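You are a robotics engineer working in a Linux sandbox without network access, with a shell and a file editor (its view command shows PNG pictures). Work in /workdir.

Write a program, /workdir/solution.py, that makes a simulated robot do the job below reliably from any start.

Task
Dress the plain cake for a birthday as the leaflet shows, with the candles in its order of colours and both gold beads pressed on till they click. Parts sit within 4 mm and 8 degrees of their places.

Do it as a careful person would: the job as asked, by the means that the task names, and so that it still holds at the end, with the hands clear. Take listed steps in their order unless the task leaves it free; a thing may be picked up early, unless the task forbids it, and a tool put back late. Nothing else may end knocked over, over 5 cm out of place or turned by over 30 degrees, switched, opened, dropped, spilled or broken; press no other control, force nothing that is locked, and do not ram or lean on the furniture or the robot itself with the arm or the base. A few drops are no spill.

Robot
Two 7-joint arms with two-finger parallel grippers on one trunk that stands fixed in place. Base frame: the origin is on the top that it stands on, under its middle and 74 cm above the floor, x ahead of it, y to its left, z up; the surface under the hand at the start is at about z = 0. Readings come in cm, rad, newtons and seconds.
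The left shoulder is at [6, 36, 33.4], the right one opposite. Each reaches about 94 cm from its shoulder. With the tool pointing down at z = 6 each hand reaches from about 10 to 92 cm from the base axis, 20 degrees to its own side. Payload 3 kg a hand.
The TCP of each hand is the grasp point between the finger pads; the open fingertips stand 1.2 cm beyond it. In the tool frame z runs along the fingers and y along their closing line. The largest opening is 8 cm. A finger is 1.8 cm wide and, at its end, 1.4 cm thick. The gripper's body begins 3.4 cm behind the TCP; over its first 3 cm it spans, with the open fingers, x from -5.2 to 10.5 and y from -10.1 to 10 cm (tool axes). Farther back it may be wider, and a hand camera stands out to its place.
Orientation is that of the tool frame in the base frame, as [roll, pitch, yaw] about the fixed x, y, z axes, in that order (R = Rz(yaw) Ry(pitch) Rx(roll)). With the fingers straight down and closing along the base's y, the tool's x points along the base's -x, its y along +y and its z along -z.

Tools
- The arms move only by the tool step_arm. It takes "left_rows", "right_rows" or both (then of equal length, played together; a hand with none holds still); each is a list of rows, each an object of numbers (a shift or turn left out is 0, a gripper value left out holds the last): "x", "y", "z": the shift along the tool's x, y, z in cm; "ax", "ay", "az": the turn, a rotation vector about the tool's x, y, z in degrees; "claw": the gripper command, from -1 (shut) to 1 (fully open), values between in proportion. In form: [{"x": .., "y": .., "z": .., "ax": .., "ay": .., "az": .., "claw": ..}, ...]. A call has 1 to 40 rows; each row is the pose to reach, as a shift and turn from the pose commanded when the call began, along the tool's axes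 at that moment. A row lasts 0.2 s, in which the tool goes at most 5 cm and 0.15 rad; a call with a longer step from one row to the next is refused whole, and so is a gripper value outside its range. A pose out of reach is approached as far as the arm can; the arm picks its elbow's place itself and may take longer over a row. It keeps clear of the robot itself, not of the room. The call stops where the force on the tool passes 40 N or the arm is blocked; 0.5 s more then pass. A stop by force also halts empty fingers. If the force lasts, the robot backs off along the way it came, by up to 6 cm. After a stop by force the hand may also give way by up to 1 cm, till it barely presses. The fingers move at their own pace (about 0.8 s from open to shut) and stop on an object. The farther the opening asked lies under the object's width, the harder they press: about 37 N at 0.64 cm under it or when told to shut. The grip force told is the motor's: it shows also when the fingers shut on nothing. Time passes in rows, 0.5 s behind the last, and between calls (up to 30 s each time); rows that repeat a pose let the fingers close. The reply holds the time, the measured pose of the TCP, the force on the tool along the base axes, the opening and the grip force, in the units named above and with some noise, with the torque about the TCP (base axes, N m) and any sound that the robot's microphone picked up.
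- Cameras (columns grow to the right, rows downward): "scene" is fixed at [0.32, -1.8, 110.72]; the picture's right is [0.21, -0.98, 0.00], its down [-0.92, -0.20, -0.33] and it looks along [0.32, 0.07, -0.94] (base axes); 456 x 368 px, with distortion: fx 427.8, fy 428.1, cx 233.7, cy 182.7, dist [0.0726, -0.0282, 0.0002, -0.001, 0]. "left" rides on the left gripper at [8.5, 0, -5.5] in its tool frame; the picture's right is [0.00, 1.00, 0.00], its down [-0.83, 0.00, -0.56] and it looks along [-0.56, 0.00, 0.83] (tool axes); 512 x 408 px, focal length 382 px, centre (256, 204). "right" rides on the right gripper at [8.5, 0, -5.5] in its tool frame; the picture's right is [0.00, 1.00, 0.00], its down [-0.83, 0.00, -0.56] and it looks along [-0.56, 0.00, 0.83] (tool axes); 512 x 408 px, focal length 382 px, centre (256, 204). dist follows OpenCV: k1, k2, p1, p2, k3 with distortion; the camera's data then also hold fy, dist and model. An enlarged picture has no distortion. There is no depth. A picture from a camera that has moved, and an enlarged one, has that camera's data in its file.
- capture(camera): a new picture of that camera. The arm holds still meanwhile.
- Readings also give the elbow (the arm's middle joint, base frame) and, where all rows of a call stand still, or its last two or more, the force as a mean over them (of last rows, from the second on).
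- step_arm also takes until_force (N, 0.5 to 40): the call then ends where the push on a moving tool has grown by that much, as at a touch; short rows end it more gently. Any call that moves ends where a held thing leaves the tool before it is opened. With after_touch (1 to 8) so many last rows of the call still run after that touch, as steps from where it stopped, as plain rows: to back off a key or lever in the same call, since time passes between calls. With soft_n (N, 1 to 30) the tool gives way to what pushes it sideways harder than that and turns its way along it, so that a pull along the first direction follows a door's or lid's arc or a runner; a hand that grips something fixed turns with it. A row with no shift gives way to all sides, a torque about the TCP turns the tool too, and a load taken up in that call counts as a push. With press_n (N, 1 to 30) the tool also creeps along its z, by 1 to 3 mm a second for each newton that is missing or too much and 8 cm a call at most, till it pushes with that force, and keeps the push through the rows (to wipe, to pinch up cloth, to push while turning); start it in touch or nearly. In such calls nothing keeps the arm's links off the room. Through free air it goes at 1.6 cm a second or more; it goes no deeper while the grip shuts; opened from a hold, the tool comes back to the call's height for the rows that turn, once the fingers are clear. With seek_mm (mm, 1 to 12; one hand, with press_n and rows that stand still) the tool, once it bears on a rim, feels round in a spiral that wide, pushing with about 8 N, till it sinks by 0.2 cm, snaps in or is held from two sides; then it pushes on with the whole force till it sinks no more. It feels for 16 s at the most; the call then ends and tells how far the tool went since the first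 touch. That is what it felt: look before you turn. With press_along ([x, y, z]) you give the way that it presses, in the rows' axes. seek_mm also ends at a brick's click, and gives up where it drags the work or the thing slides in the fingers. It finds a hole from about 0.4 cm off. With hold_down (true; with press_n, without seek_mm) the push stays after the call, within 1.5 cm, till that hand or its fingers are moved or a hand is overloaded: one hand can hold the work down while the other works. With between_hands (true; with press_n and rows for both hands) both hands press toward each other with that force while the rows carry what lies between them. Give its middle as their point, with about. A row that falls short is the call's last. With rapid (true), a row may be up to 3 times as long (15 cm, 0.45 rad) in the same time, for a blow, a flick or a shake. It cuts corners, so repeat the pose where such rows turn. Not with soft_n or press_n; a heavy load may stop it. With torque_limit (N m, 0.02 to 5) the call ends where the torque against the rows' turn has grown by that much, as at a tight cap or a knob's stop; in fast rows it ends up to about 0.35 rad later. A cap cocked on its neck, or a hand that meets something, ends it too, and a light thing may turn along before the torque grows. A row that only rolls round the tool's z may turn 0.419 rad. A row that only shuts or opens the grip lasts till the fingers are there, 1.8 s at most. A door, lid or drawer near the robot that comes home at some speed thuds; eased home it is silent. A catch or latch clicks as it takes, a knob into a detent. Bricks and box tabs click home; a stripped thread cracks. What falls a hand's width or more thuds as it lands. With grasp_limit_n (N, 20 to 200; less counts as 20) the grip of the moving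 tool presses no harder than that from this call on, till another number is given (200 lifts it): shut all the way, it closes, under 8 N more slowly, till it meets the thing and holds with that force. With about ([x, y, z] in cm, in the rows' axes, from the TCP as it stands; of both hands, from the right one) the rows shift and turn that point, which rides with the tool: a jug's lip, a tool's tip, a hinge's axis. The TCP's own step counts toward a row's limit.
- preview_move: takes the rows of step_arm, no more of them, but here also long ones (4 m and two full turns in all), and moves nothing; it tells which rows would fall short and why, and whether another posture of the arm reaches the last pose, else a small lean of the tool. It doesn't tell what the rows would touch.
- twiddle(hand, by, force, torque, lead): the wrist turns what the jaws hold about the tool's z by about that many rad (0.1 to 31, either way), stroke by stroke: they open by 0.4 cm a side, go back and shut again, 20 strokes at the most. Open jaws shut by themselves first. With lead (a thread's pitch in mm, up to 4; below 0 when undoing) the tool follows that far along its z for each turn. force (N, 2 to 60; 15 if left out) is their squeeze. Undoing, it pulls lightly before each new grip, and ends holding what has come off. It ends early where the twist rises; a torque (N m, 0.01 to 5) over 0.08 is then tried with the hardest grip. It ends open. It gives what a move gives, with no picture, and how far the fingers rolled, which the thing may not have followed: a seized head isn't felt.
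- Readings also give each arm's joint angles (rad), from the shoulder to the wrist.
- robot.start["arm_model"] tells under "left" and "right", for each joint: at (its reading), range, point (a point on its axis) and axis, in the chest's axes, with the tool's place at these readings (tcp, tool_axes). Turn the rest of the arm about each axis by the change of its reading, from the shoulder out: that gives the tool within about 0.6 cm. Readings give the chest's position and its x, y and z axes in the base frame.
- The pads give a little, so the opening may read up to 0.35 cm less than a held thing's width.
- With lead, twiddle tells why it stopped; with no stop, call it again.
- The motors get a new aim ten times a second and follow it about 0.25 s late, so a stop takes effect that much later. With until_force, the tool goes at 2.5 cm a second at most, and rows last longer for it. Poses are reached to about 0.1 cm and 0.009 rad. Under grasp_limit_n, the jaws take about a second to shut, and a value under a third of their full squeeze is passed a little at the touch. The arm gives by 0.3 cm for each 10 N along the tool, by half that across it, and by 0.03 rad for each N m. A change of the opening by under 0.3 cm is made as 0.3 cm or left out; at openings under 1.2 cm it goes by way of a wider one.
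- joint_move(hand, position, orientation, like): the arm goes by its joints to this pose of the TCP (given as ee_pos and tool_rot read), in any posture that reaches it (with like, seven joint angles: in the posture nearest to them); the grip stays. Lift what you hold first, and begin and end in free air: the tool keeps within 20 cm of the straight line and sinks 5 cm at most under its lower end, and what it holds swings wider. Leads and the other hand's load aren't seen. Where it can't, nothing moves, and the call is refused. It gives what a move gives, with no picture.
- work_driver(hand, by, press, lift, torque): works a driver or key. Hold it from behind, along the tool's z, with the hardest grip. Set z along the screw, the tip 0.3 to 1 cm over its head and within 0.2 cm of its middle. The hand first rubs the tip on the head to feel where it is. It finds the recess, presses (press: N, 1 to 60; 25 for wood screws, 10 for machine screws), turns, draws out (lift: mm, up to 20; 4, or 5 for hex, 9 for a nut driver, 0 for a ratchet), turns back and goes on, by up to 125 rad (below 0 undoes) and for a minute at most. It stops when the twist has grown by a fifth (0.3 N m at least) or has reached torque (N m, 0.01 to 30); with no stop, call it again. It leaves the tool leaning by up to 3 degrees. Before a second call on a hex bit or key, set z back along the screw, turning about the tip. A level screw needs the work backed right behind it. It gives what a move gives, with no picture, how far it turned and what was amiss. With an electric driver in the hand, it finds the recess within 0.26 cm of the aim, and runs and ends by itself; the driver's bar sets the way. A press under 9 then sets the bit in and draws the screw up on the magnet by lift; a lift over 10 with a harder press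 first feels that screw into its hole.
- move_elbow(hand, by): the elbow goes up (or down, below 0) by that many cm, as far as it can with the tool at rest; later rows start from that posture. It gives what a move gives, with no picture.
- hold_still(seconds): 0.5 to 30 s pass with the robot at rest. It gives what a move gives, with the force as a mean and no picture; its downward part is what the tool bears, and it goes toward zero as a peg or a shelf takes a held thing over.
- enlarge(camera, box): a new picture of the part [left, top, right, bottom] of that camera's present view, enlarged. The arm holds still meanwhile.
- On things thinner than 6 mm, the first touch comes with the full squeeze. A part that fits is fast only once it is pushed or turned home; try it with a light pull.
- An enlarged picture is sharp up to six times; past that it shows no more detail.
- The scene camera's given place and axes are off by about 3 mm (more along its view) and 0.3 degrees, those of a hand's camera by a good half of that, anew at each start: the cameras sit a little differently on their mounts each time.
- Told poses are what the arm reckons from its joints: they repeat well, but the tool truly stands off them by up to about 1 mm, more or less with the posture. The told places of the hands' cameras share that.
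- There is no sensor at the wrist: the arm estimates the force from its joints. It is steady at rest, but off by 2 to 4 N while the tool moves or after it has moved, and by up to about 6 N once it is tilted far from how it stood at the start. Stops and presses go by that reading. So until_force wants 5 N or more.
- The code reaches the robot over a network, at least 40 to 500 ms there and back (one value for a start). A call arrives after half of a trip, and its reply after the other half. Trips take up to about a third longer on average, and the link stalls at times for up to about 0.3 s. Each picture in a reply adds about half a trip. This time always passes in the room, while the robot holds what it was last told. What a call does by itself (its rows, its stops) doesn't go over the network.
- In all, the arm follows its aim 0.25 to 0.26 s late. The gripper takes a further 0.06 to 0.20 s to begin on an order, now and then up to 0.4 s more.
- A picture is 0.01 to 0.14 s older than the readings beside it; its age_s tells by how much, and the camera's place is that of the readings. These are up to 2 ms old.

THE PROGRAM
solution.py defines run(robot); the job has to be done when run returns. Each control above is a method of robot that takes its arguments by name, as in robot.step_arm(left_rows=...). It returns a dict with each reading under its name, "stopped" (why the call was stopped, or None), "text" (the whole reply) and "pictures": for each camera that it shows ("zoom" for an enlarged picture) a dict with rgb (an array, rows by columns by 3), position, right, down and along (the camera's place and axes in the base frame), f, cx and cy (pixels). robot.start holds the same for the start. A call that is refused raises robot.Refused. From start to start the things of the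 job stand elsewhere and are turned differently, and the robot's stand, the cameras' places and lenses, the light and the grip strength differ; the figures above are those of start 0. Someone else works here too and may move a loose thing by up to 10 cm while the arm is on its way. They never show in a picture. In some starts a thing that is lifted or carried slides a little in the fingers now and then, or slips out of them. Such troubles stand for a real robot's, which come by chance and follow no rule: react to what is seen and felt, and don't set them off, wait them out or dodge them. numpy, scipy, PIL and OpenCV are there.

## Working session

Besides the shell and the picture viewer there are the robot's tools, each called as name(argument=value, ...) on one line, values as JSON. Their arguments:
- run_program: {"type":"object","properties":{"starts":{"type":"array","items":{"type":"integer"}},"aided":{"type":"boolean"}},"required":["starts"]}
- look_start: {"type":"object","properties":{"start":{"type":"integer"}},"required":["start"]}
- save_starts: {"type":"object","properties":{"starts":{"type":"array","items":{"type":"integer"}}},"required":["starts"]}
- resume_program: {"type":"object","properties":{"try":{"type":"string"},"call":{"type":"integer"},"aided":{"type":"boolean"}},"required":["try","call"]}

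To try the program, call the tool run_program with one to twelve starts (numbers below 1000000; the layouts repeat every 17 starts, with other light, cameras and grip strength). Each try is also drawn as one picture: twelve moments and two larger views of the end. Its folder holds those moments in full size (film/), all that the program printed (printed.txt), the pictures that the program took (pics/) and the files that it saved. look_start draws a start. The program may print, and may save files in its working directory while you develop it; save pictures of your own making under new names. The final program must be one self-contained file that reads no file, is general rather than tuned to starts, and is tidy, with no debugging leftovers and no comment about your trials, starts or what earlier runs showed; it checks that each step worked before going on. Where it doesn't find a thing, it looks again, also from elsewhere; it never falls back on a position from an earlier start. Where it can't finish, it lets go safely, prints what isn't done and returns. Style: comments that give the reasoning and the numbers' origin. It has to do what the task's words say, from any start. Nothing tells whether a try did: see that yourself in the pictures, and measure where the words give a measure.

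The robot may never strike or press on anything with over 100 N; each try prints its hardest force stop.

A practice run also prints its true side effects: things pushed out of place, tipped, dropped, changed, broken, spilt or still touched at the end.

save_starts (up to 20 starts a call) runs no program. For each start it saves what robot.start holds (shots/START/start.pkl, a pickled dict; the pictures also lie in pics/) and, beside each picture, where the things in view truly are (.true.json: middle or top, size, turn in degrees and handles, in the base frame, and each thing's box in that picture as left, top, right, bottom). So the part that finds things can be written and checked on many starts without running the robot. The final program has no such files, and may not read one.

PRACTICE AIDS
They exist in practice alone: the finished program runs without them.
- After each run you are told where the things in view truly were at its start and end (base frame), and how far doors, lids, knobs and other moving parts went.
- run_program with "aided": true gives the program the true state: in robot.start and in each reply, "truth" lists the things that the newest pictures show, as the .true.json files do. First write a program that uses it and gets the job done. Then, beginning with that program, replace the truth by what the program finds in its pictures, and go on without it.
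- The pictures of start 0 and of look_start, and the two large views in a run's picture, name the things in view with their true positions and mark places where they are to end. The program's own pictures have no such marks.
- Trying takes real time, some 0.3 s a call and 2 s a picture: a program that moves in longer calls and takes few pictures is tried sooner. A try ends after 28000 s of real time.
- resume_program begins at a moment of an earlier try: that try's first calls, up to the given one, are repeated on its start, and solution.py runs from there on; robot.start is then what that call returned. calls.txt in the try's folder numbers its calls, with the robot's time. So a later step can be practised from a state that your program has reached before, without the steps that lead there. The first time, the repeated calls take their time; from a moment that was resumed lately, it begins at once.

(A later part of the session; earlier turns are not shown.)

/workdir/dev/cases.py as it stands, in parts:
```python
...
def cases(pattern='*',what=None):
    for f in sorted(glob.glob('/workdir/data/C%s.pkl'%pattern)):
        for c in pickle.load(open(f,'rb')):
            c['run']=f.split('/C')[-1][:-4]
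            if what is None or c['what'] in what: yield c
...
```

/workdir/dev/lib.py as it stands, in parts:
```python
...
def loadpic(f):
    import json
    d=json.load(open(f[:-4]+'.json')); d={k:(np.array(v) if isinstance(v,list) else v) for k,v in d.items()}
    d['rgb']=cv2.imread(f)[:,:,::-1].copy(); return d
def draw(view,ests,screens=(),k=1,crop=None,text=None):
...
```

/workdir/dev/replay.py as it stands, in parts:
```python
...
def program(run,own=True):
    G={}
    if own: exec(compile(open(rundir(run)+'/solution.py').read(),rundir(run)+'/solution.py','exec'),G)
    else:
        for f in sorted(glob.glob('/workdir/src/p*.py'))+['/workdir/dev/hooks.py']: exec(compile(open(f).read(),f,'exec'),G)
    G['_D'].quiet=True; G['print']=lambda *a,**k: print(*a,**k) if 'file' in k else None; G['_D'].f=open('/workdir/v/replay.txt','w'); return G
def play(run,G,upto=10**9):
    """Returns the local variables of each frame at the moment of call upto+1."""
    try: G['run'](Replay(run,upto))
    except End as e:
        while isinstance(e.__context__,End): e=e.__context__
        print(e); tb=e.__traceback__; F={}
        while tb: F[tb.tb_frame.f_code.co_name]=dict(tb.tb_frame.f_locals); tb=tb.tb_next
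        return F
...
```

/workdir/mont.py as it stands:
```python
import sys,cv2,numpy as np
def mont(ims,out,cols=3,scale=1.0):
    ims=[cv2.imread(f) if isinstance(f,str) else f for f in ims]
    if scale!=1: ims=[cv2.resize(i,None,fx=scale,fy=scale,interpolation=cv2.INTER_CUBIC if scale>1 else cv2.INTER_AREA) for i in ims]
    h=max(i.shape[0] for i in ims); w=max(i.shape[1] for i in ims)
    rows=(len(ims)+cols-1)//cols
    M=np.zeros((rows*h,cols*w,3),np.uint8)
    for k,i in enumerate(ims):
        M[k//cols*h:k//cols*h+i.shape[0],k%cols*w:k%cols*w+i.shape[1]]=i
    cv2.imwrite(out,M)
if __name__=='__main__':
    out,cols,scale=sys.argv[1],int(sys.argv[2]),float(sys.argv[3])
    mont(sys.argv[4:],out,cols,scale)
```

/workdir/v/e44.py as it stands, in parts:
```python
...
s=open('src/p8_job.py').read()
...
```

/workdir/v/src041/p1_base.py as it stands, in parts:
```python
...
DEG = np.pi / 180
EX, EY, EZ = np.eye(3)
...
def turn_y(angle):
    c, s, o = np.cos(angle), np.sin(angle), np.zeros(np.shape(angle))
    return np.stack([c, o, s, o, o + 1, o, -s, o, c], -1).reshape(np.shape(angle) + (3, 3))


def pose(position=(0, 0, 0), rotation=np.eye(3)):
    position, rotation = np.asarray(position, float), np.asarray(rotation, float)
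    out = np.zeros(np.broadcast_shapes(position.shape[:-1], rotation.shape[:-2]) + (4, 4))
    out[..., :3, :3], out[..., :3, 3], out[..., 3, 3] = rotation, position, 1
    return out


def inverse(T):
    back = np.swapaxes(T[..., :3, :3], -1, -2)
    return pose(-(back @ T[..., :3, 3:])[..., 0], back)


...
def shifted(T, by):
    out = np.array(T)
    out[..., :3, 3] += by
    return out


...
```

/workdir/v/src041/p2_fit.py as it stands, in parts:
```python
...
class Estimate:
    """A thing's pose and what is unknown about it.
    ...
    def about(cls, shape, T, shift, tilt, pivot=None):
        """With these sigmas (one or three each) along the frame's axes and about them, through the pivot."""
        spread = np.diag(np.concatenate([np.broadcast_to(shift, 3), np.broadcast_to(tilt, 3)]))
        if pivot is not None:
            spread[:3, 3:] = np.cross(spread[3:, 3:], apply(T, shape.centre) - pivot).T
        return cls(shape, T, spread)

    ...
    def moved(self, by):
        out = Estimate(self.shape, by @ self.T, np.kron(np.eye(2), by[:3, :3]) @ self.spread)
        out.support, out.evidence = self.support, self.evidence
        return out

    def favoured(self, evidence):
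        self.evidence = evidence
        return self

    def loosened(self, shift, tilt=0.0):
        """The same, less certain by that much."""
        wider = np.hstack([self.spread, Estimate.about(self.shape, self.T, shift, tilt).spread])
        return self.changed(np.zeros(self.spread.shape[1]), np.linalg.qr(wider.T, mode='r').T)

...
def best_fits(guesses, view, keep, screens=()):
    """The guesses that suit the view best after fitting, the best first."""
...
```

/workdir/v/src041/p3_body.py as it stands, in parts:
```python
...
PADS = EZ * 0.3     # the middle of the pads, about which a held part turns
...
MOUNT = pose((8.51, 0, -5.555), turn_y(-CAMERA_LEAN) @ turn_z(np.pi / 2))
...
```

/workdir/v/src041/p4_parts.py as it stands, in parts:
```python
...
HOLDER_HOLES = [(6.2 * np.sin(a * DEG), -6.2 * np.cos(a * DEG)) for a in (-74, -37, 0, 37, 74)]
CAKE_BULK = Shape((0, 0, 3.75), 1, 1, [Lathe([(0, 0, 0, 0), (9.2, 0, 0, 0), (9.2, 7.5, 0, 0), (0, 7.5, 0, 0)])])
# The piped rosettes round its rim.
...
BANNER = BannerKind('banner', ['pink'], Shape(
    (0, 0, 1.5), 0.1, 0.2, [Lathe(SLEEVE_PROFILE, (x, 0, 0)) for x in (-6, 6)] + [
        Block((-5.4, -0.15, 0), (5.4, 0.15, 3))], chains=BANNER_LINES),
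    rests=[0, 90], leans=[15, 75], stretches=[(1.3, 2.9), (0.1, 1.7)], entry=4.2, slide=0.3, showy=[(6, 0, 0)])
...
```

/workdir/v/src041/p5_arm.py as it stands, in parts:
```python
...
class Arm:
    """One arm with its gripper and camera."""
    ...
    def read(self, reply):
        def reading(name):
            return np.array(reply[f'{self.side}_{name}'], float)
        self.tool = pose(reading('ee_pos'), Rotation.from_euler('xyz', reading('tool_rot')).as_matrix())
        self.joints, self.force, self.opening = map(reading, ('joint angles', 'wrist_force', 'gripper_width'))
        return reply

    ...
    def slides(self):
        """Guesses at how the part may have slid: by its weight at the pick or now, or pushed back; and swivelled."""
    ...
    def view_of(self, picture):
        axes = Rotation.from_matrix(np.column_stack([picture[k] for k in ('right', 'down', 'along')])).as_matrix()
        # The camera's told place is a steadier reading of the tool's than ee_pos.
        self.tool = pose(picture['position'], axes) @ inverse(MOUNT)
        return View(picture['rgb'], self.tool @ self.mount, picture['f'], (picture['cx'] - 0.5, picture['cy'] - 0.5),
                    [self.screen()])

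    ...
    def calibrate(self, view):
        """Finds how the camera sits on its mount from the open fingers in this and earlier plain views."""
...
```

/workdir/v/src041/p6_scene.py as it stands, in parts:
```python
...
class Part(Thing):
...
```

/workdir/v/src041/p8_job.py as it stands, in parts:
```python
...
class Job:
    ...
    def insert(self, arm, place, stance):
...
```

View /tmp/m.png

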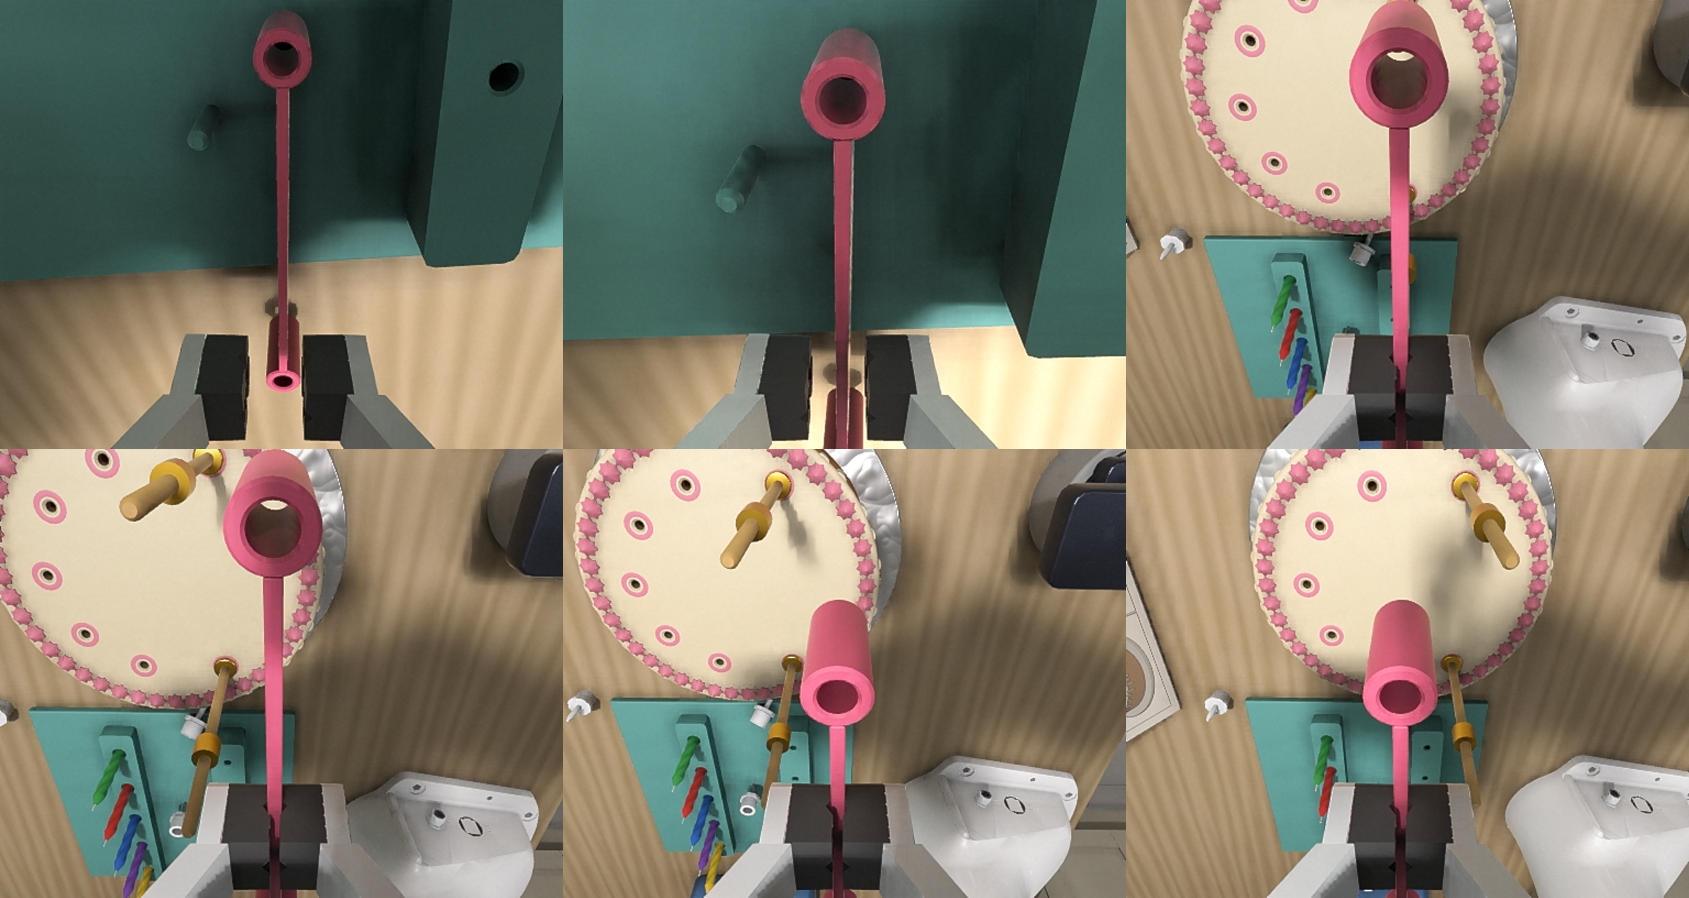

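```bash
cd /workdir && cat > v/a213.py <<'EOF'
import sys; sys.path.insert(0,'/workdir/dev')
from lib import *
P='/workdir/runs/041_start213/pics/'
def mkarm(side,names):
    a=Arm.__new__(Arm); a.side=side; a.mount,a.finger_views=MOUNT,[]; a.opening=8; a.part=None
    for n in names:
        v=a.view_of(loadpic(P+n+'.png')); a.plain=v; a.calibrate(v); print(n,len(a.finger_views),(inverse(MOUNT)@a.mount)[:3,3])
    return a
import os
fs=sorted([f[:-4] for f in os.listdir(P) if f.endswith('right.png')],key=lambda f:int(f.split('_')[0]))
a=mkarm('right',fs[:6])
a.opening=0.24
held0=pose((0.1,0,2.6),turn_y(np.pi))
ims=[]
for n in ('179_right','183_right','201_right'):
    v=a.view_of(loadpic(P+n+'.png'))
    fits=[]
    for ang in range(-15,16,3):
      for dz in (-0.5,0,0.5,1):
       for dx in (-0.5,0,0.5):
        T=pose(PADS+(dx,0,dz),turn_y(ang*DEG))@shifted(held0,-PADS)
        g=Estimate.about(BANNER.shape,T,(0.2,0.02,0.2),(0.5*DEG,2*DEG,.5*DEG),PADS).moved(a.tool)
        f=best_fits([g],v,1)[0]; fits.append((f.evidence,ang,dx,dz,f))
    fits.sort(key=lambda t:-t[0])
    for ev,ang,dx,dz,f in fits[:5]+[x for x in fits if x[1:4]==(0,0,0)]:
        h=inverse(a.tool)@f.T; print(n,ang,dx,dz,round(ev,2),round(f.support,2),round(f.exposed,1),h[:3,3],'tilt %.1f'%(np.arctan2(h[2,0],-h[0,0])/DEG))
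    ims.append(np.vstack([draw(v,fits[0][-1],k=1.3),draw(v,[x for x in fits if x[1:4]==(0,0,0)][0][-1],k=1.3)]))
cv2.imwrite('/tmp/m.png',np.hstack(ims))
EOF
python3 v/a213.py
```

```text
000_right 1 [0.136 0.141 0.045]
009_right 2 [0.139 0.141 0.046]
014_right 3 [0.136 0.147 0.047]
019_right 4 [0.134 0.145 0.047]
041_right 4 [0.134 0.145 0.047]
078_right 4 [0.134 0.145 0.047]
179_right 0 0.5 0.5 30.67 0.87 65.7 [0.692 0.023 3.053] tilt -0.4
179_right -3 0.5 0.5 30.04 0.87 65.5 [0.678 0.024 3.013] tilt -0.8
179_right 0 0.5 0 29.58 0.88 64.9 [0.774 0.025 2.875] tilt -1.0
179_right 3 0.5 0.5 29.48 0.88 63.7 [0.708 0.023 3.093] tilt -0.0
179_right 0 0.5 1 28.98 0.87 65.5 [0.606 0.022 3.244] tilt 0.1
179_right 0 0 0 14.16 0.67 55.5 [0.062 0.03  2.699] tilt 1.0
183_right 0 0.5 0.5 29.54 0.88 63.0 [0.692 0.02  3.049] tilt -0.5
183_right 3 0.5 0.5 29.0 0.89 62.0 [0.715 0.021 3.098] tilt 0.0
183_right -3 0.5 0.5 28.81 0.87 63.2 [0.671 0.021 3.005] tilt -0.9
183_right 0 0.5 0 28.31 0.88 61.6 [0.766 0.021 2.863] tilt -1.1
183_right 0 0.5 1 28.05 0.88 62.5 [0.608 0.019 3.244] tilt 0.1
183_right 0 0 0 14.23 0.66 55.9 [0.022 0.026 2.693] tilt -0.7
201_right 3 0.5 0.5 28.86 0.88 60.3 [0.882 0.011 3.059] tilt 3.6
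201_right 6 0.5 0.5 28.54 0.88 61.3 [0.933 0.011 3.123] tilt 4.3
201_right 0 0.5 0.5 28.35 0.89 60.0 [0.852 0.011 3.01 ] tilt 3.0
201_right 6 0.5 1 28.21 0.84 66.3 [0.959 0.009 3.379] tilt 6.1
201_right 3 0.5 0 28.05 0.89 59.8 [0.939 0.012 2.877] tilt 2.8
201_right 0 0 0 22.88 0.84 59.8 [0.659 0.01  2.895] tilt 1.3
```

View /tmp/m.png

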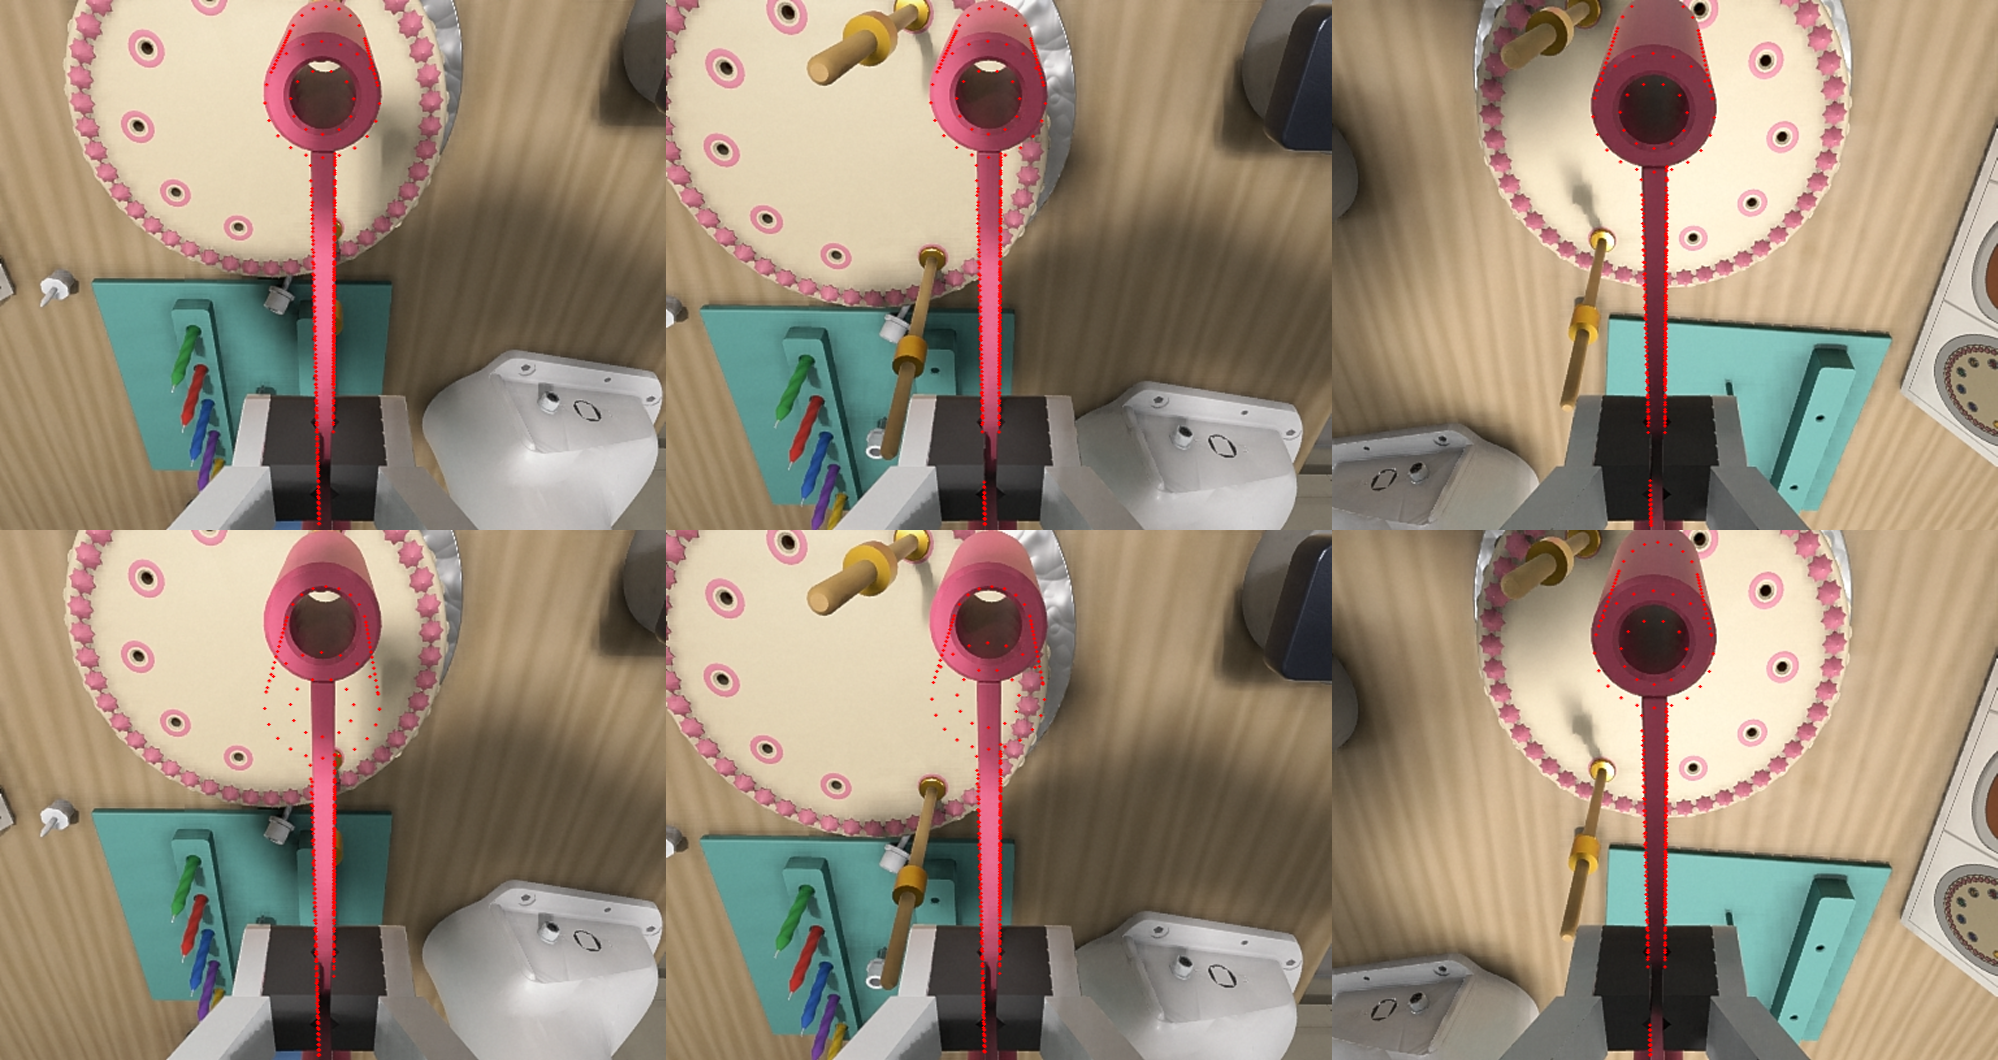

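```bash
cd /workdir && cat > v/b213.py <<'EOF'
exec(open('v/a213.py').read().split('ims=[]')[0].replace("; print(n,len(a.finger_views),(inverse(MOUNT)@a.mount)[:3,3])",""))
import time
a.part=Part(BANNER,'pink',Estimate.about(BANNER.shape,held0,.1,.1)); a.down=EZ
a.held=Estimate.about(BANNER.shape,held0,(0.06,0.02,0.06),np.array([.5,3,.5])*DEG,PADS)
for n in ('179_right','183_right'):
    v=a.view_of(loadpic(P+n+'.png')); t=time.time()
    fit=best_fits([a.held.loosened(0.01,0.1*DEG).favoured(0).moved(a.tool)],v,1)[0]
    G=[g.moved(a.tool) for g in a.slides()]
    S=best_fits(G,v,8); print(len(G),time.time()-t)
    for f in [fit]+S:
        h=inverse(a.tool)@f.T; print(n,round(f.evidence,2),round(f.support,2),round(f.exposed,1),h[:3,3],'tilt %.1f'%(np.arctan2(h[2,0],-h[0,0])/DEG))
    S=best_fits(G,v,200)
    for f in S[:4]:
        h=inverse(a.tool)@f.T; print('  all',round(f.evidence,2),round(f.support,2),round(f.exposed,1),h[:3,3],'tilt %.1f'%(np.arctan2(h[2,0],-h[0,0])/DEG))
EOF
python3 v/b213.py; ls v | grep -i -e load -e slid; grep -l see_load v/*.py | head
```

```text
78 0.5979301929473877
179_right 15.45 0.68 56.9 [0.007 0.03  2.611] tilt -2.2
179_right 19.25 0.73 63.2 [-0.004  0.027  3.006] tilt -4.9
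179_right 19.14 0.73 63.1 [-0.021  0.027  2.996] tilt -5.1
179_right 14.59 0.67 61.9 [-0.29   0.032  2.842] tilt -12.2
179_right 14.57 0.67 62.0 [-0.29   0.032  2.842] tilt -12.2
179_right 10.96 0.6 64.0 [-0.353  0.031  3.479] tilt -10.6
179_right 10.55 0.59 65.1 [-0.281  0.032  3.438] tilt -9.5
179_right 9.35 0.56 64.8 [-0.682  0.034  3.555] tilt -19.3
179_right 9.25 0.56 64.8 [-0.696  0.034  3.569] tilt -19.6
  all 19.25 0.73 63.2 [-0.004  0.027  3.006] tilt -4.9
  all 19.14 0.73 63.1 [-0.021  0.027  2.996] tilt -5.1
  all 18.03 0.71 60.2 [-0.266  0.029  2.563] tilt -9.9
  all 18.02 0.71 60.2 [-0.266  0.029  2.564] tilt -9.9
78 0.6208043098449707
183_right 15.21 0.68 56.8 [0.011 0.026 2.61 ] tilt -2.1
183_right 13.82 0.66 59.3 [-0.405  0.03   2.836] tilt -14.5
183_right 13.66 0.66 60.1 [-0.417  0.03   2.848] tilt -14.6
183_right 10.24 0.58 64.0 [-0.426  0.029  3.494] tilt -11.4
183_right 10.22 0.58 64.1 [-0.395  0.03   3.466] tilt -11.4
183_right 9.45 0.56 64.8 [-0.747  0.031  3.658] tilt -20.5
183_right 9.23 0.57 64.1 [-0.498  0.03   3.428] tilt -15.6
183_right 8.04 0.53 72.7 [-1.234  0.032  4.248] tilt -36.5
183_right 7.29 0.51 72.7 [-1.22   0.032  4.223] tilt -37.3
  all 19.19 0.73 63.3 [-0.026  0.024  3.02 ] tilt -5.3
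  all 18.98 0.72 60.7 [-0.252  0.026  2.615] tilt -9.5
  all 18.95 0.72 60.7 [-0.253  0.025  2.608] tilt -9.6
  all 16.75 0.7 61.4 [-0.334  0.027  2.796] tilt -10.9
v/a2.py
v/a200.py
v/final040.py
v/press.py
v/probe_solution.py
v/s1.py
v/sol029.py
v/sol030.py
v/sol032.py
v/t8.py
```

```bash
cd /workdir && cat v/s1.py; cat v/a2.py | head -40; python3 - <<'EOF'
import sys; sys.path.insert(0,'/workdir/dev')
from cases import *
import collections
print(collections.Counter(c['what'] for c in cases()))
c=next(cases('*',['see_load'])); print({k:(type(v).__name__) for k,v in c.items()})
EOF
```

```text
"""last see_load before each push, by kind"""
import sys,glob,re,numpy as np,collections
np.set_printoptions(precision=2,suppress=True,linewidth=200)
K=collections.defaultdict(list)
for f in sorted(sum((glob.glob(f'/workdir/runs/{p}/log.txt') for p in sys.argv[1:]),[])):
    last=None
    for l in open(f):
        if 'fill =====' in l: name=l.split('===== ')[1].strip(); kind=next(k for k in('bead','pole','banner','holder','candle') if k in name)
        if m:=re.search(r'see_load -> (\w+) s([\d.]+) d\[(.*?)\] a([\d.]+) err \[(.*?)\]',l): last=(float(m[2]),np.array(m[3].split(),float),float(m[4]),np.array(m[5].split(),float),int(l.split()[0]))
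        if m:=re.search(r'(push_home|press_bead) -> \((np\.)?(True|False)',l):
            if last: K[kind].append((np.hypot(*last[3][:2]),f.split('/')[-2],m[3],last))
for k,v in K.items():
    e=np.array([x[0] for x in v]); print(k,len(v),'failed',sum(x[2]=='False' for x in v),'xy err pct',np.percentile(e,[50,75,90,100]))
    for x in sorted(v,key=lambda x:-x[0]-9*(x[2]=='False'))[:5]: print('   %.2f'%x[0],x[1],x[3][4],x[2],'s',x[3][0],'d',x[3][1],'a',x[3][2],'err',x[3][3])
import sys; sys.path.insert(0,'/workdir/dev')
from cases import *
from multiprocessing import Pool
cv2.setNumThreads(1)
np.set_printoptions(precision=2,suppress=True,linewidth=200)
def seqs():
    out=[];last={}
    for c in cases('03*',['load','shut']):
        key=(c['run'],c['side'])
        if c['what']=='shut': last[key]=[c]; out.append(last[key])
        else: last[key].append(c)
    return [s for s in out if len(s)>1]
def run(seq):
    k=KINDS[seq[0]['kind']]; arm=Arm.__new__(Arm); arm.held=Estimate(k.shape,seq[0]['held'],seq[0]['spread']); out=[]
    arm.part=Part(k,'',arm.held); arm.down=-seq[0]['tool'][2,:3]; job=Job.__new__(Job); job.check_load=lambda a:0
    for c in seq[1:]:
        view,screens,arm.tool=view_of(c['view']),screens_of(c['screens']),c['tool']
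        t=nearest(c['truth'],apply(arm.tool@c['after'],k.shape.centre)); tc=apply(inverse(arm.tool),np.array(t['centre']))
        before=arm.held; ok=job.see_load(arm,view,screens); e=arm.held
        out.append(dict(run=c['run'],n=c['n'],kind=c['kind'],ok=ok,ttilt=t.get('tilt') or 0,tilt=angle_between((arm.tool@e.T)[:3,2],EZ)/DEG,err=e.centre-tc,werr=arm.tool[:3,:3]@(e.centre-tc),s=e.support,d=e.centre-before.centre))
    return out
if __name__=='__main__':
    with Pool(2) as p: res=sum(p.map(run,seqs(),4),[])
    pickle.dump(res,open('/workdir/data/a2.pkl','wb'))
    for r in res:
        if norm(r['err'])>0.42 or abs(r['tilt']-r['ttilt'])>4.5 or norm(r['d'])>0.3 or not r['ok']: print(r['run'][2:],r['n'],r['kind'],r['ok'],'t %.0f/%.0f'%(r['tilt'],r['ttilt']),'err',r['err'],'d',r['d'],'s%.2f'%r['s'])
    for k in KINDS:
        e=np.array([r['werr'] for r in res if r['kind']==k]); print(k,len(e),np.percentile(norm(e[:,:2],axis=1),[50,90,99]),np.percentile(abs(e[:,2]),[50,90,99]))Traceback (most recent call last):
  File "<stdin>", line 4, in <module>
    self.update(iterable, **kwds)
    ~~~~~~~~~~~^^^^^^^^^^^^^^^^^^
    _count_elements(self, iterable)
    ~~~~~~~~~~~~~~~^^^^^^^^^^^^^^^^
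  File "<stdin>", line 4, in <genexpr>
KeyError: 'what'
```

```bash
cd /workdir && sed -i "s/arm.part=Part(k,'',arm.held);/arm.part=Part(k,'',arm.held); arm.opening=float(np.diff(k.between_pads(arm.held.T),axis=0)[0,0]);/; s/cases('03\*'/cases('03[0-9]_*'/" v/a2.py && time timeout 570 python3 v/a2.py | tail -40; cp data/a2.pkl data/a2_old.pkl
```

```text
[ WARN:0@0.674] global loadsave.cpp:275 findDecoder imread_('/workdir/runs/030_start1/pics/103_right.png'): can't open/read file: check file path/integrity
[ WARN:0@0.678] global loadsave.cpp:275 findDecoder imread_('/workdir/runs/030_start1/pics/262_zoom.png'): can't open/read file: check file path/integrity
[ WARN:0@0.680] global loadsave.cpp:275 findDecoder imread_('/workdir/runs/030_start1/pics/551_right.png'): can't open/read file: check file path/integrity
[ WARN:0@0.683] global loadsave.cpp:275 findDecoder imread_('/workdir/runs/030_start1/pics/705_zoom.png'): can't open/read file: check file path/integrity
[ WARN:0@0.687] global loadsave.cpp:275 findDecoder imread_('/workdir/runs/030_start2/pics/150_right.png'): can't open/read file: check file path/integrity
[ WARN:0@0.690] global loadsave.cpp:275 findDecoder imread_('/workdir/runs/030_start2/pics/467_right.png'): can't open/read file: check file path/integrity
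[ WARN:0@0.694] global loadsave.cpp:275 findDecoder imread_('/workdir/runs/030_start2/pics/662_zoom.png'): can't open/read file: check file path/integrity
[ WARN:0@0.697] global loadsave.cpp:275 findDecoder imread_('/workdir/runs/030_start2/pics/786_zoom.png'): can't open/read file: check file path/integrity
[ WARN:0@0.699] global loadsave.cpp:275 findDecoder imread_('/workdir/runs/030_start3/pics/247_zoom.png'): can't open/read file: check file path/integrity
[ WARN:0@0.701] global loadsave.cpp:275 findDecoder imread_('/workdir/runs/030_start3/pics/474_left.png'): can't open/read file: check file path/integrity
[ WARN:0@0.705] global loadsave.cpp:275 findDecoder imread_('/workdir/runs/030_start3/pics/647_zoom.png'): can't open/read file: check file path/integrity
[ WARN:0@0.706] global loadsave.cpp:275 findDecoder imread_('/workdir/runs/030_start5/pics/116_right.png'): can't open/read file: check file path/integrity
[ WARN:0@0.710] global loadsave.cpp:275 findDecoder imread_('/workdir/runs/030_start5/pics/505_left.png'): can't open/read file: check file path/integrity
[ WARN:0@0.711] global loadsave.cpp:275 findDecoder imread_('/workdir/runs/030_start5/pics/281_zoom.png'): can't open/read file: check file path/integrity
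[ WARN:0@0.713] global loadsave.cpp:275 findDecoder imread_('/workdir/runs/030_start5/pics/644_zoom.png'): can't open/read file: check file path/integrity
[ WARN:0@0.720] global loadsave.cpp:275 findDecoder imread_('/workdir/runs/030_start5/pics/855_left.png'): can't open/read file: check file path/integrity
[ WARN:0@0.724] global loadsave.cpp:275 findDecoder imread_('/workdir/runs/030_start6/pics/211_zoom.png'): can't open/read file: check file path/integrity
[ WARN:0@0.727] global loadsave.cpp:275 findDecoder imread_('/workdir/runs/030_start6/pics/952_left.png'): can't open/read file: check file path/integrity
[ WARN:0@0.728] global loadsave.cpp:275 findDecoder imread_('/workdir/runs/030_start6/pics/839_right.png'): can't open/read file: check file path/integrity
[ WARN:0@0.731] global loadsave.cpp:275 findDecoder imread_('/workdir/runs/030_start7/pics/107_right.png'): can't open/read file: check file path/integrity
[ WARN:0@0.734] global loadsave.cpp:275 findDecoder imread_('/workdir/runs/030_start7/pics/300_zoom.png'): can't open/read file: check file path/integrity
[ WARN:0@0.736] global loadsave.cpp:275 findDecoder imread_('/workdir/runs/030_start7/pics/510_right.png'): can't open/read file: check file path/integrity
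[ WARN:0@0.739] global loadsave.cpp:275 findDecoder imread_('/workdir/runs/030_start7/pics/633_zoom.png'): can't open/read file: check file path/integrity
[ WARN:0@0.744] global loadsave.cpp:275 findDecoder imread_('/workdir/runs/030_start8/pics/132_right.png'): can't open/read file: check file path/integrity
[ WARN:0@0.746] global loadsave.cpp:275 findDecoder imread_('/workdir/runs/030_start8/pics/327_right.png'): can't open/read file: check file path/integrity
[ WARN:0@0.749] global loadsave.cpp:275 findDecoder imread_('/workdir/runs/030_start8/pics/516_left.png'): can't open/read file: check file path/integrity
[ WARN:0@0.751] global loadsave.cpp:275 findDecoder imread_('/workdir/runs/030_start8/pics/636_left.png'): can't open/read file: check file path/integrity
[ WARN:0@0.754] global loadsave.cpp:275 findDecoder imread_('/workdir/runs/032_start10/pics/199_right.png'): can't open/read file: check file path/integrity
[ WARN:0@0.756] global loadsave.cpp:275 findDecoder imread_('/workdir/runs/032_start10/pics/392_right.png'): can't open/read file: check file path/integrity
[ WARN:0@0.758] global loadsave.cpp:275 findDecoder imread_('/workdir/runs/032_start10/pics/698_left.png'): can't open/read file: check file path/integrity
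[ WARN:0@0.763] global loadsave.cpp:275 findDecoder imread_('/workdir/runs/032_start10/pics/823_left.png'): can't open/read file: check file path/integrity
[ WARN:0@0.764] global loadsave.cpp:275 findDecoder imread_('/workdir/runs/032_start11/pics/236_right.png'): can't open/read file: check file path/integrity
[ WARN:0@0.766] global loadsave.cpp:275 findDecoder imread_('/workdir/runs/032_start11/pics/593_left.png'): can't open/read file: check file path/integrity
[ WARN:0@0.768] global loadsave.cpp:275 findDecoder imread_('/workdir/runs/032_start11/pics/736_right.png'): can't open/read file: check file path/integrity
[ WARN:0@0.770] global loadsave.cpp:275 findDecoder imread_('/workdir/runs/032_start11/pics/840_zoom.png'): can't open/read file: check file path/integrity
[ WARN:0@0.775] global loadsave.cpp:275 findDecoder imread_('/workdir/runs/032_start13/pics/130_right.png'): can't open/read file: check file path/integrity
[ WARN:0@0.778] global loadsave.cpp:275 findDecoder imread_('/workdir/runs/032_start13/pics/379_right.png'): can't open/read file: check file path/integrity
[ WARN:0@0.781] global loadsave.cpp:275 findDecoder imread_('/workdir/runs/032_start13/pics/525_left.png'): can't open/read file: check file path/integrity
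[ WARN:0@0.783] global loadsave.cpp:275 findDecoder imread_('/workdir/runs/032_start13/pics/643_left.png'): can't open/read file: check file path/integrity
[ WARN:0@0.785] global loadsave.cpp:275 findDecoder imread_('/workdir/runs/032_start14/pics/170_right.png'): can't open/read file: check file path/integrity
[ WARN:0@0.788] global loadsave.cpp:275 findDecoder imread_('/workdir/runs/032_start14/pics/367_right.png'): can't open/read file: check file path/integrity
[ WARN:0@0.788] global loadsave.cpp:275 findDecoder imread_('/workdir/runs/032_start14/pics/531_right.png'): can't open/read file: check file path/integrity
[ WARN:0@0.794] global loadsave.cpp:275 findDecoder imread_('/workdir/runs/032_start14/pics/821_left.png'): can't open/read file: check file path/integrity
[ WARN:0@0.795] global loadsave.cpp:275 findDecoder imread_('/workdir/runs/032_start14/pics/638_zoom.png'): can't open/read file: check file path/integrity
[ WARN:0@0.798] global loadsave.cpp:275 findDecoder imread_('/workdir/runs/032_start15/pics/462_right.png'): can't open/read file: check file path/integrity
[ WARN:0@0.801] global loadsave.cpp:275 findDecoder imread_('/workdir/runs/032_start15/pics/750_zoom.png'): can't open/read file: check file path/integrity
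[ WARN:0@0.802] global loadsave.cpp:275 findDecoder imread_('/workdir/runs/032_start15/pics/601_left.png'): can't open/read file: check file path/integrity
[ WARN:0@0.804] global loadsave.cpp:275 findDecoder imread_('/workdir/runs/032_start16/pics/269_zoom.png'): can't open/read file: check file path/integrity
[ WARN:0@0.806] global loadsave.cpp:275 findDecoder imread_('/workdir/runs/032_start16/pics/484_right.png'): can't open/read file: check file path/integrity
[ WARN:0@0.812] global loadsave.cpp:275 findDecoder imread_('/workdir/runs/032_start16/pics/630_zoom.png'): can't open/read file: check file path/integrity
[ WARN:0@0.814] global loadsave.cpp:275 findDecoder imread_('/workdir/runs/032_start16/pics/807_left.png'): can't open/read file: check file path/integrity
[ WARN:0@0.817] global loadsave.cpp:275 findDecoder imread_('/workdir/runs/032_start16/pics/954_left.png'): can't open/read file: check file path/integrity
[ WARN:0@0.822] global loadsave.cpp:275 findDecoder imread_('/workdir/runs/032_start2/pics/445_left.png'): can't open/read file: check file path/integrity
[ WARN:0@0.823] global loadsave.cpp:275 findDecoder imread_('/workdir/runs/032_start2/pics/219_zoom.png'): can't open/read file: check file path/integrity
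[ WARN:0@0.832] global loadsave.cpp:275 findDecoder imread_('/workdir/runs/032_start2/pics/569_zoom.png'): can't open/read file: check file path/integrity
[ WARN:0@0.834] global loadsave.cpp:275 findDecoder imread_('/workdir/runs/032_start2/pics/694_left.png'): can't open/read file: check file path/integrity
[ WARN:0@0.835] global loadsave.cpp:275 findDecoder imread_('/workdir/runs/032_start4/pics/216_zoom.png'): can't open/read file: check file path/integrity
[ WARN:0@0.837] global loadsave.cpp:275 findDecoder imread_('/workdir/runs/032_start4/pics/661_left.png'): can't open/read file: check file path/integrity
[ WARN:0@0.838] global loadsave.cpp:275 findDecoder imread_('/workdir/runs/032_start4/pics/777_left.png'): can't open/read file: check file path/integrity
[ WARN:0@0.842] global loadsave.cpp:275 findDecoder imread_('/workdir/runs/032_start4/pics/893_left.png'): can't open/read file: check file path/integrity
[ WARN:0@0.844] global loadsave.cpp:275 findDecoder imread_('/workdir/runs/032_start9/pics/358_right.png'): can't open/read file: check file path/integrity
[ WARN:0@0.846] global loadsave.cpp:275 findDecoder imread_('/workdir/runs/032_start9/pics/179_right.png'): can't open/read file: check file path/integrity
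[ WARN:0@0.849] global loadsave.cpp:275 findDecoder imread_('/workdir/runs/032_start9/pics/810_zoom.png'): can't open/read file: check file path/integrity
[ WARN:0@0.851] global loadsave.cpp:275 findDecoder imread_('/workdir/runs/032_start9/pics/543_right.png'): can't open/read file: check file path/integrity
multiprocessing.pool.RemoteTraceback: 
"""
Traceback (most recent call last):
  File "/workdir/v/a2.py", line 17, in run
    view,screens,arm.tool=view_of(c['view']),screens_of(c['screens']),c['tool']
                          ~~~~~~~^^^^^^^^^^^
  File "/workdir/dev/cases.py", line 15, in view_of
    def view_of(v): return View(cv2.imread(v['file'])[:,:,::-1].copy(),v['camera'],v['f'],v['middle'],screens_of(v['screens']))
                                ~~~~~~~~~~~~~~~~~~~~~^^^^^^^^^^
TypeError: 'NoneType' object is not subscriptable
"""

The above exception was the direct cause of the following exception:

Traceback (most recent call last):
  File "/workdir/v/a2.py", line 23, in <module>
    with Pool(2) as p: res=sum(p.map(run,seqs(),4),[])
                               ~~~~~^^^^^^^^^^^^^^
TypeError: 'NoneType' object is not subscriptable

real	0m1.228s
user	0m1.342s
sys	0m0.166s
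```

```bash
cd /workdir && ls dev; cat dev/replay.py 2>/dev/null | head -70; for d in runs/038_start0 runs/040_start200 runs/041_start212; do ls $d/pics | wc -l; done; df -h /workdir | tail -1
```

```text
base0.py
board1.py
cake1.py
cake2.py
calib.py
candle.py
cases.py
col1.py
dbg.py
ds.py
exam.py
fcol.py
fing.py
fing2.py
fing3.py
fing4.py
fing5.py
fits.py
gather.py
hooks.py
kin0.py
leaf1.py
lib.py
parts1.py
pic.py
plan1.py
plan2.py
probe1.py
probe2.py
probe3.py
refine.py
refs.py
replay.py
route1.py
scene1.py
state.py
t.py
t2.py
util.py
v1.py
views.py
why.py
"""python3 dev/replay.py RUN [own]: re-runs src (or the run's own solution.py) on the recorded replies."""
import sys,glob,pickle,os,re
sys.path.insert(0,'/workdir'); sys.path.insert(0,'/workdir/dev')
import cv2,numpy as np
class End(BaseException): pass
def rundir(r):
    if r=='last': return sorted(glob.glob('/workdir/runs/*'),key=lambda s:int(os.path.basename(s).split('_')[0]))[-1]
    return r if os.path.isdir(r) else glob.glob('/workdir/runs/*%s'%r)[-1]
def records(run):
    run=rundir(run); rec=pickle.load(open(run+'/rec.pkl','rb'))
    files=sorted((f for f in glob.glob(run+'/pics/*.png') if not os.path.basename(f).startswith('000')),key=lambda f:int(os.path.basename(f).split('_')[0]))
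    k=0
    for n,a,r in rec[1:]:
        if not isinstance(r,str):
            for p in r['pictures'].values(): p['file']=files[k]; k+=1
    return rec
def filled(p):
    if p['rgb'] is None: p['rgb']=cv2.imread(p['file'])[:,:,::-1].copy()
    return p
class Replay:
    class Refused(Exception): pass
    def __init__(s,run,upto=10**9):
        s.rec=records(run); s.start=s.rec[0][2]; s.i=0; s.upto=upto
    def __getattr__(s,name):
        def call(**k):
            s.i+=1
            if s.i>=len(s.rec) or s.i>s.upto: raise End('end')
            n,a,r=s.rec[s.i]
            if n!=name: raise End('diverged at %d: %s for %s'%(s.i,name,n))
            if isinstance(r,str): raise s.Refused(r)
            return {**r,'pictures':{c:filled(dict(p)) for c,p in r['pictures'].items()}}
        return call
def program(run,own=True):
    G={}
    if own: exec(compile(open(rundir(run)+'/solution.py').read(),rundir(run)+'/solution.py','exec'),G)
    else:
        for f in sorted(glob.glob('/workdir/src/p*.py'))+['/workdir/dev/hooks.py']: exec(compile(open(f).read(),f,'exec'),G)
    G['_D'].quiet=True; G['print']=lambda *a,**k: print(*a,**k) if 'file' in k else None; G['_D'].f=open('/workdir/v/replay.txt','w'); return G
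def play(run,G,upto=10**9):
    """Returns the local variables of each frame at the moment of call upto+1."""
    try: G['run'](Replay(run,upto))
    except End as e:
        while isinstance(e.__context__,End): e=e.__context__
        print(e); tb=e.__traceback__; F={}
        while tb: F[tb.tb_frame.f_code.co_name]=dict(tb.tb_frame.f_locals); tb=tb.tb_next
        return F
if __name__=='__main__':
    play(sys.argv[1],program(sys.argv[1],'own' in sys.argv))
368
3880
316
/dev/vda        252G  4.8G   77G   6% /
```

```bash
cd /workdir && cat > v/g41.py <<'EOF'
import sys; sys.path.insert(0,'/workdir/dev')
from replay import *
cv2.setNumThreads(1)
run=sys.argv[1]; G=program(run); out=[]
Job,Arm=G['Job'],G['Arm']; sl=Job.see_load; vo=Arm.view_of
def view_of(s,p):
    v=vo(s,p); v.file=p.get('file'); return v
Arm.view_of=view_of
def enc(screens):
    res=[]
    for sh,T in screens:
        for k in ('POLE','BANNER','BEAD','HOLDER','CANDLE'):
            if sh is G[k].shape: res.append((k,T)); break
        else:
            if sh is G['TRAY']: res.append(('TRAY',T))
            elif sh is G['CAKE_BULK']: res.append(('CAKE_BULK',T))
            elif sh in [b.shape for b in G['BOARDS']]: res.append(([b.shape for b in G['BOARDS']].index(sh),T))
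            else: res.append(([(b.low,b.high) for b in sh.solids],T))
    return res
def see_load(s,arm,view,screens):
    c=dict(run=run,n=G['_D'].n,kind=arm.part.kind.name,held=arm.held.T,spread=arm.held.spread,tool=arm.tool,down=arm.down,opening=arm.opening,screens=enc(screens),
           view=dict(file=view.file,camera=view.camera,f=view.f,middle=view.middle,screens=enc(view.screens)))
    r=sl(s,arm,view,screens); c.update(ok=r,after=arm.held.T,support=arm.held.support); out.append(c); return r
Job.see_load=see_load
play(run,G); pickle.dump(out,open('/workdir/data/D%s.pkl'%run,'wb')); print(run,len(out))
EOF
ls runs | grep 041_ | OMP_NUM_THREADS=1 xargs -P2 -n1 python3 v/g41.py > v/g41.out 2>&1 &
sed 's/  */ /g' runs/041_start216/log.txt | grep -B14 -A22 "not to be seen" | grep -v -e go_look -e examine | cut -c1-150; echo; sed 's/  */ /g' runs/041_start220/log.txt | grep -B5 -A12 "its place is not" | grep -v -e go_look -e examine | cut -c1-150
```

```text
 231 381 44 follow bead True d [-0.1 -0.09 0.08] [39.33 5.76 20.26] t0 s0.81 e2.9 
 231 381 44 sits -> ('bead on the left pole', True, '[39.33 5.76 20.26] t0 s0.81 e2.9', array([-0.1 , -0.09, 0.08]), '')
 231 381 44 fill ===== bead on the right pole
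 231 381 44 pick bead
 231 381 44 study bead [ 27.72 -37.55 1.42] t6 s0.95 e3.6
 241 401 45 study -> [ 27.84 -37.44 1.52] t0 s0.00 e0.0 
 241 401 46 picking -> right [ 27.9 -37.5 2.6] p40 y-17 held [-1.18 0. 1.57] a40 rise [0. 0. 3.5]
 247 413 46 follow bead True d [ 0.07 -0.08 -0.05] [ 27.91 -37.52 1.47] t0 s0.52 e0.8 
 249 416 46 follow bead True d [ 0.02 0.01 -0.05] [ 27.93 -37.51 1.42] t0 s0.51 e0.9 
 251 420 46 shut_on -> 1.55 of 1.71
 254 425 46 insert right [40.1 -6.1 21.3] p40 y33
 260 433 46 see_load -> False s0.00 d[0. 0. 0.] a0.0 
 261 435 46 TROUBLE in insert the bead is not to be seen in the hand
 262 436 47 insert right [40.1 -6.1 21.3] p40 y-17
 267 442 47 see_load -> True s0.50 d[ 0.06 -0. 0.06] a0.1 
 267 442 47 follow pole True d [-0.09 -0.17 -0. ] [39.94 -6.27 12.68] t0 s0.56 e1.5 
 271 447 47 see_load -> True s0.50 d[ 0.07 -0. 0.05] a0.2 
 273 449 48 see_load -> True s0.49 d[ 0.08 -0.01 0.04] a0.2 
 284 464 48 HEARD heard: snap
 285 465 48 press_bead -> (True, np.float64(-0.2000277453467092))
 289 470 48 follow bead True d [-0.01 0.05 -0.09] [39.93 -6.26 20.09] t1 s0.64 e1.8 
 289 470 48 sits -> ('bead on the right pole', True, '[39.93 -6.26 20.09] t1 s0.64 e1.8', array([-0.01, 0.05, -0.09]), '')
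 289 470 48 fill ===== holder 3
 289 470 48 pick holder
 289 470 48 study holder [33.12 23.93 1.81] t100 s0.81 e5.9
 297 488 49 study -> [33.03 24.04 1.83] t100 s0.79 e11.4 
 297 488 50 picking -> None
 297 488 50 TROUBLE in pick there is no way to take the holder
 297 488 50 pick holder
 297 488 50 study holder [24.92 30.92 2.52] t1 s0.83 e7.4
 306 508 51 study -> [24.91 30.89 2.53] t0 s0.78 e12.2 

 282 510 82 follow bead True d [ 0.04 0. -0.02] [ 23.05 -30.24 1.47] t0 s0.48 e0.7 
 284 514 82 shut_on -> 1.57 of 1.71
 287 518 82 insert right [39.3 1.4 21.4] p40 y-5
 291 524 82 see_load -> True s0.55 d[0.03 0.01 0.03] a0.0 
 291 524 82 follow pole False d [0. 0. 0.] [39.14 1.59 12.7 ] t0 s0.00 e0.0 
 292 526 82 TROUBLE in insert its place is not where it was
 299 537 84 insert right [39.4 1.2 21.3] p40 y-34
 304 547 85 see_load -> True s0.59 d[0.03 0.01 0.01] a0.1 
 304 547 85 follow pole True d [-0.2 0.18 -0.01] [39.04 1.5 12.7 ] t1 s0.41 e0.3 
 308 552 85 see_load -> True s0.66 d[ 0.04 0.01 -0. ] a0.1 
 321 569 85 HEARD heard: snap
 322 570 85 press_bead -> (True, np.float64(-0.11071007456640558))
 326 575 85 follow bead True d [ 0.05 0.05 -0.14] [39.01 1.57 20.06] t4 s0.65 e1.3 
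 326 575 85 sits -> ('bead on the right pole', True, '[39.01 1.57 20.06] t4 s0.65 e1.3', array([ 0.05, 0.05, -0.14]), '')
 326 575 85 fill ===== holder 3
 326 575 85 pick holder
 326 575 85 study holder [46.47 23.57 1.8 ] t2 s0.79 e6.6
```

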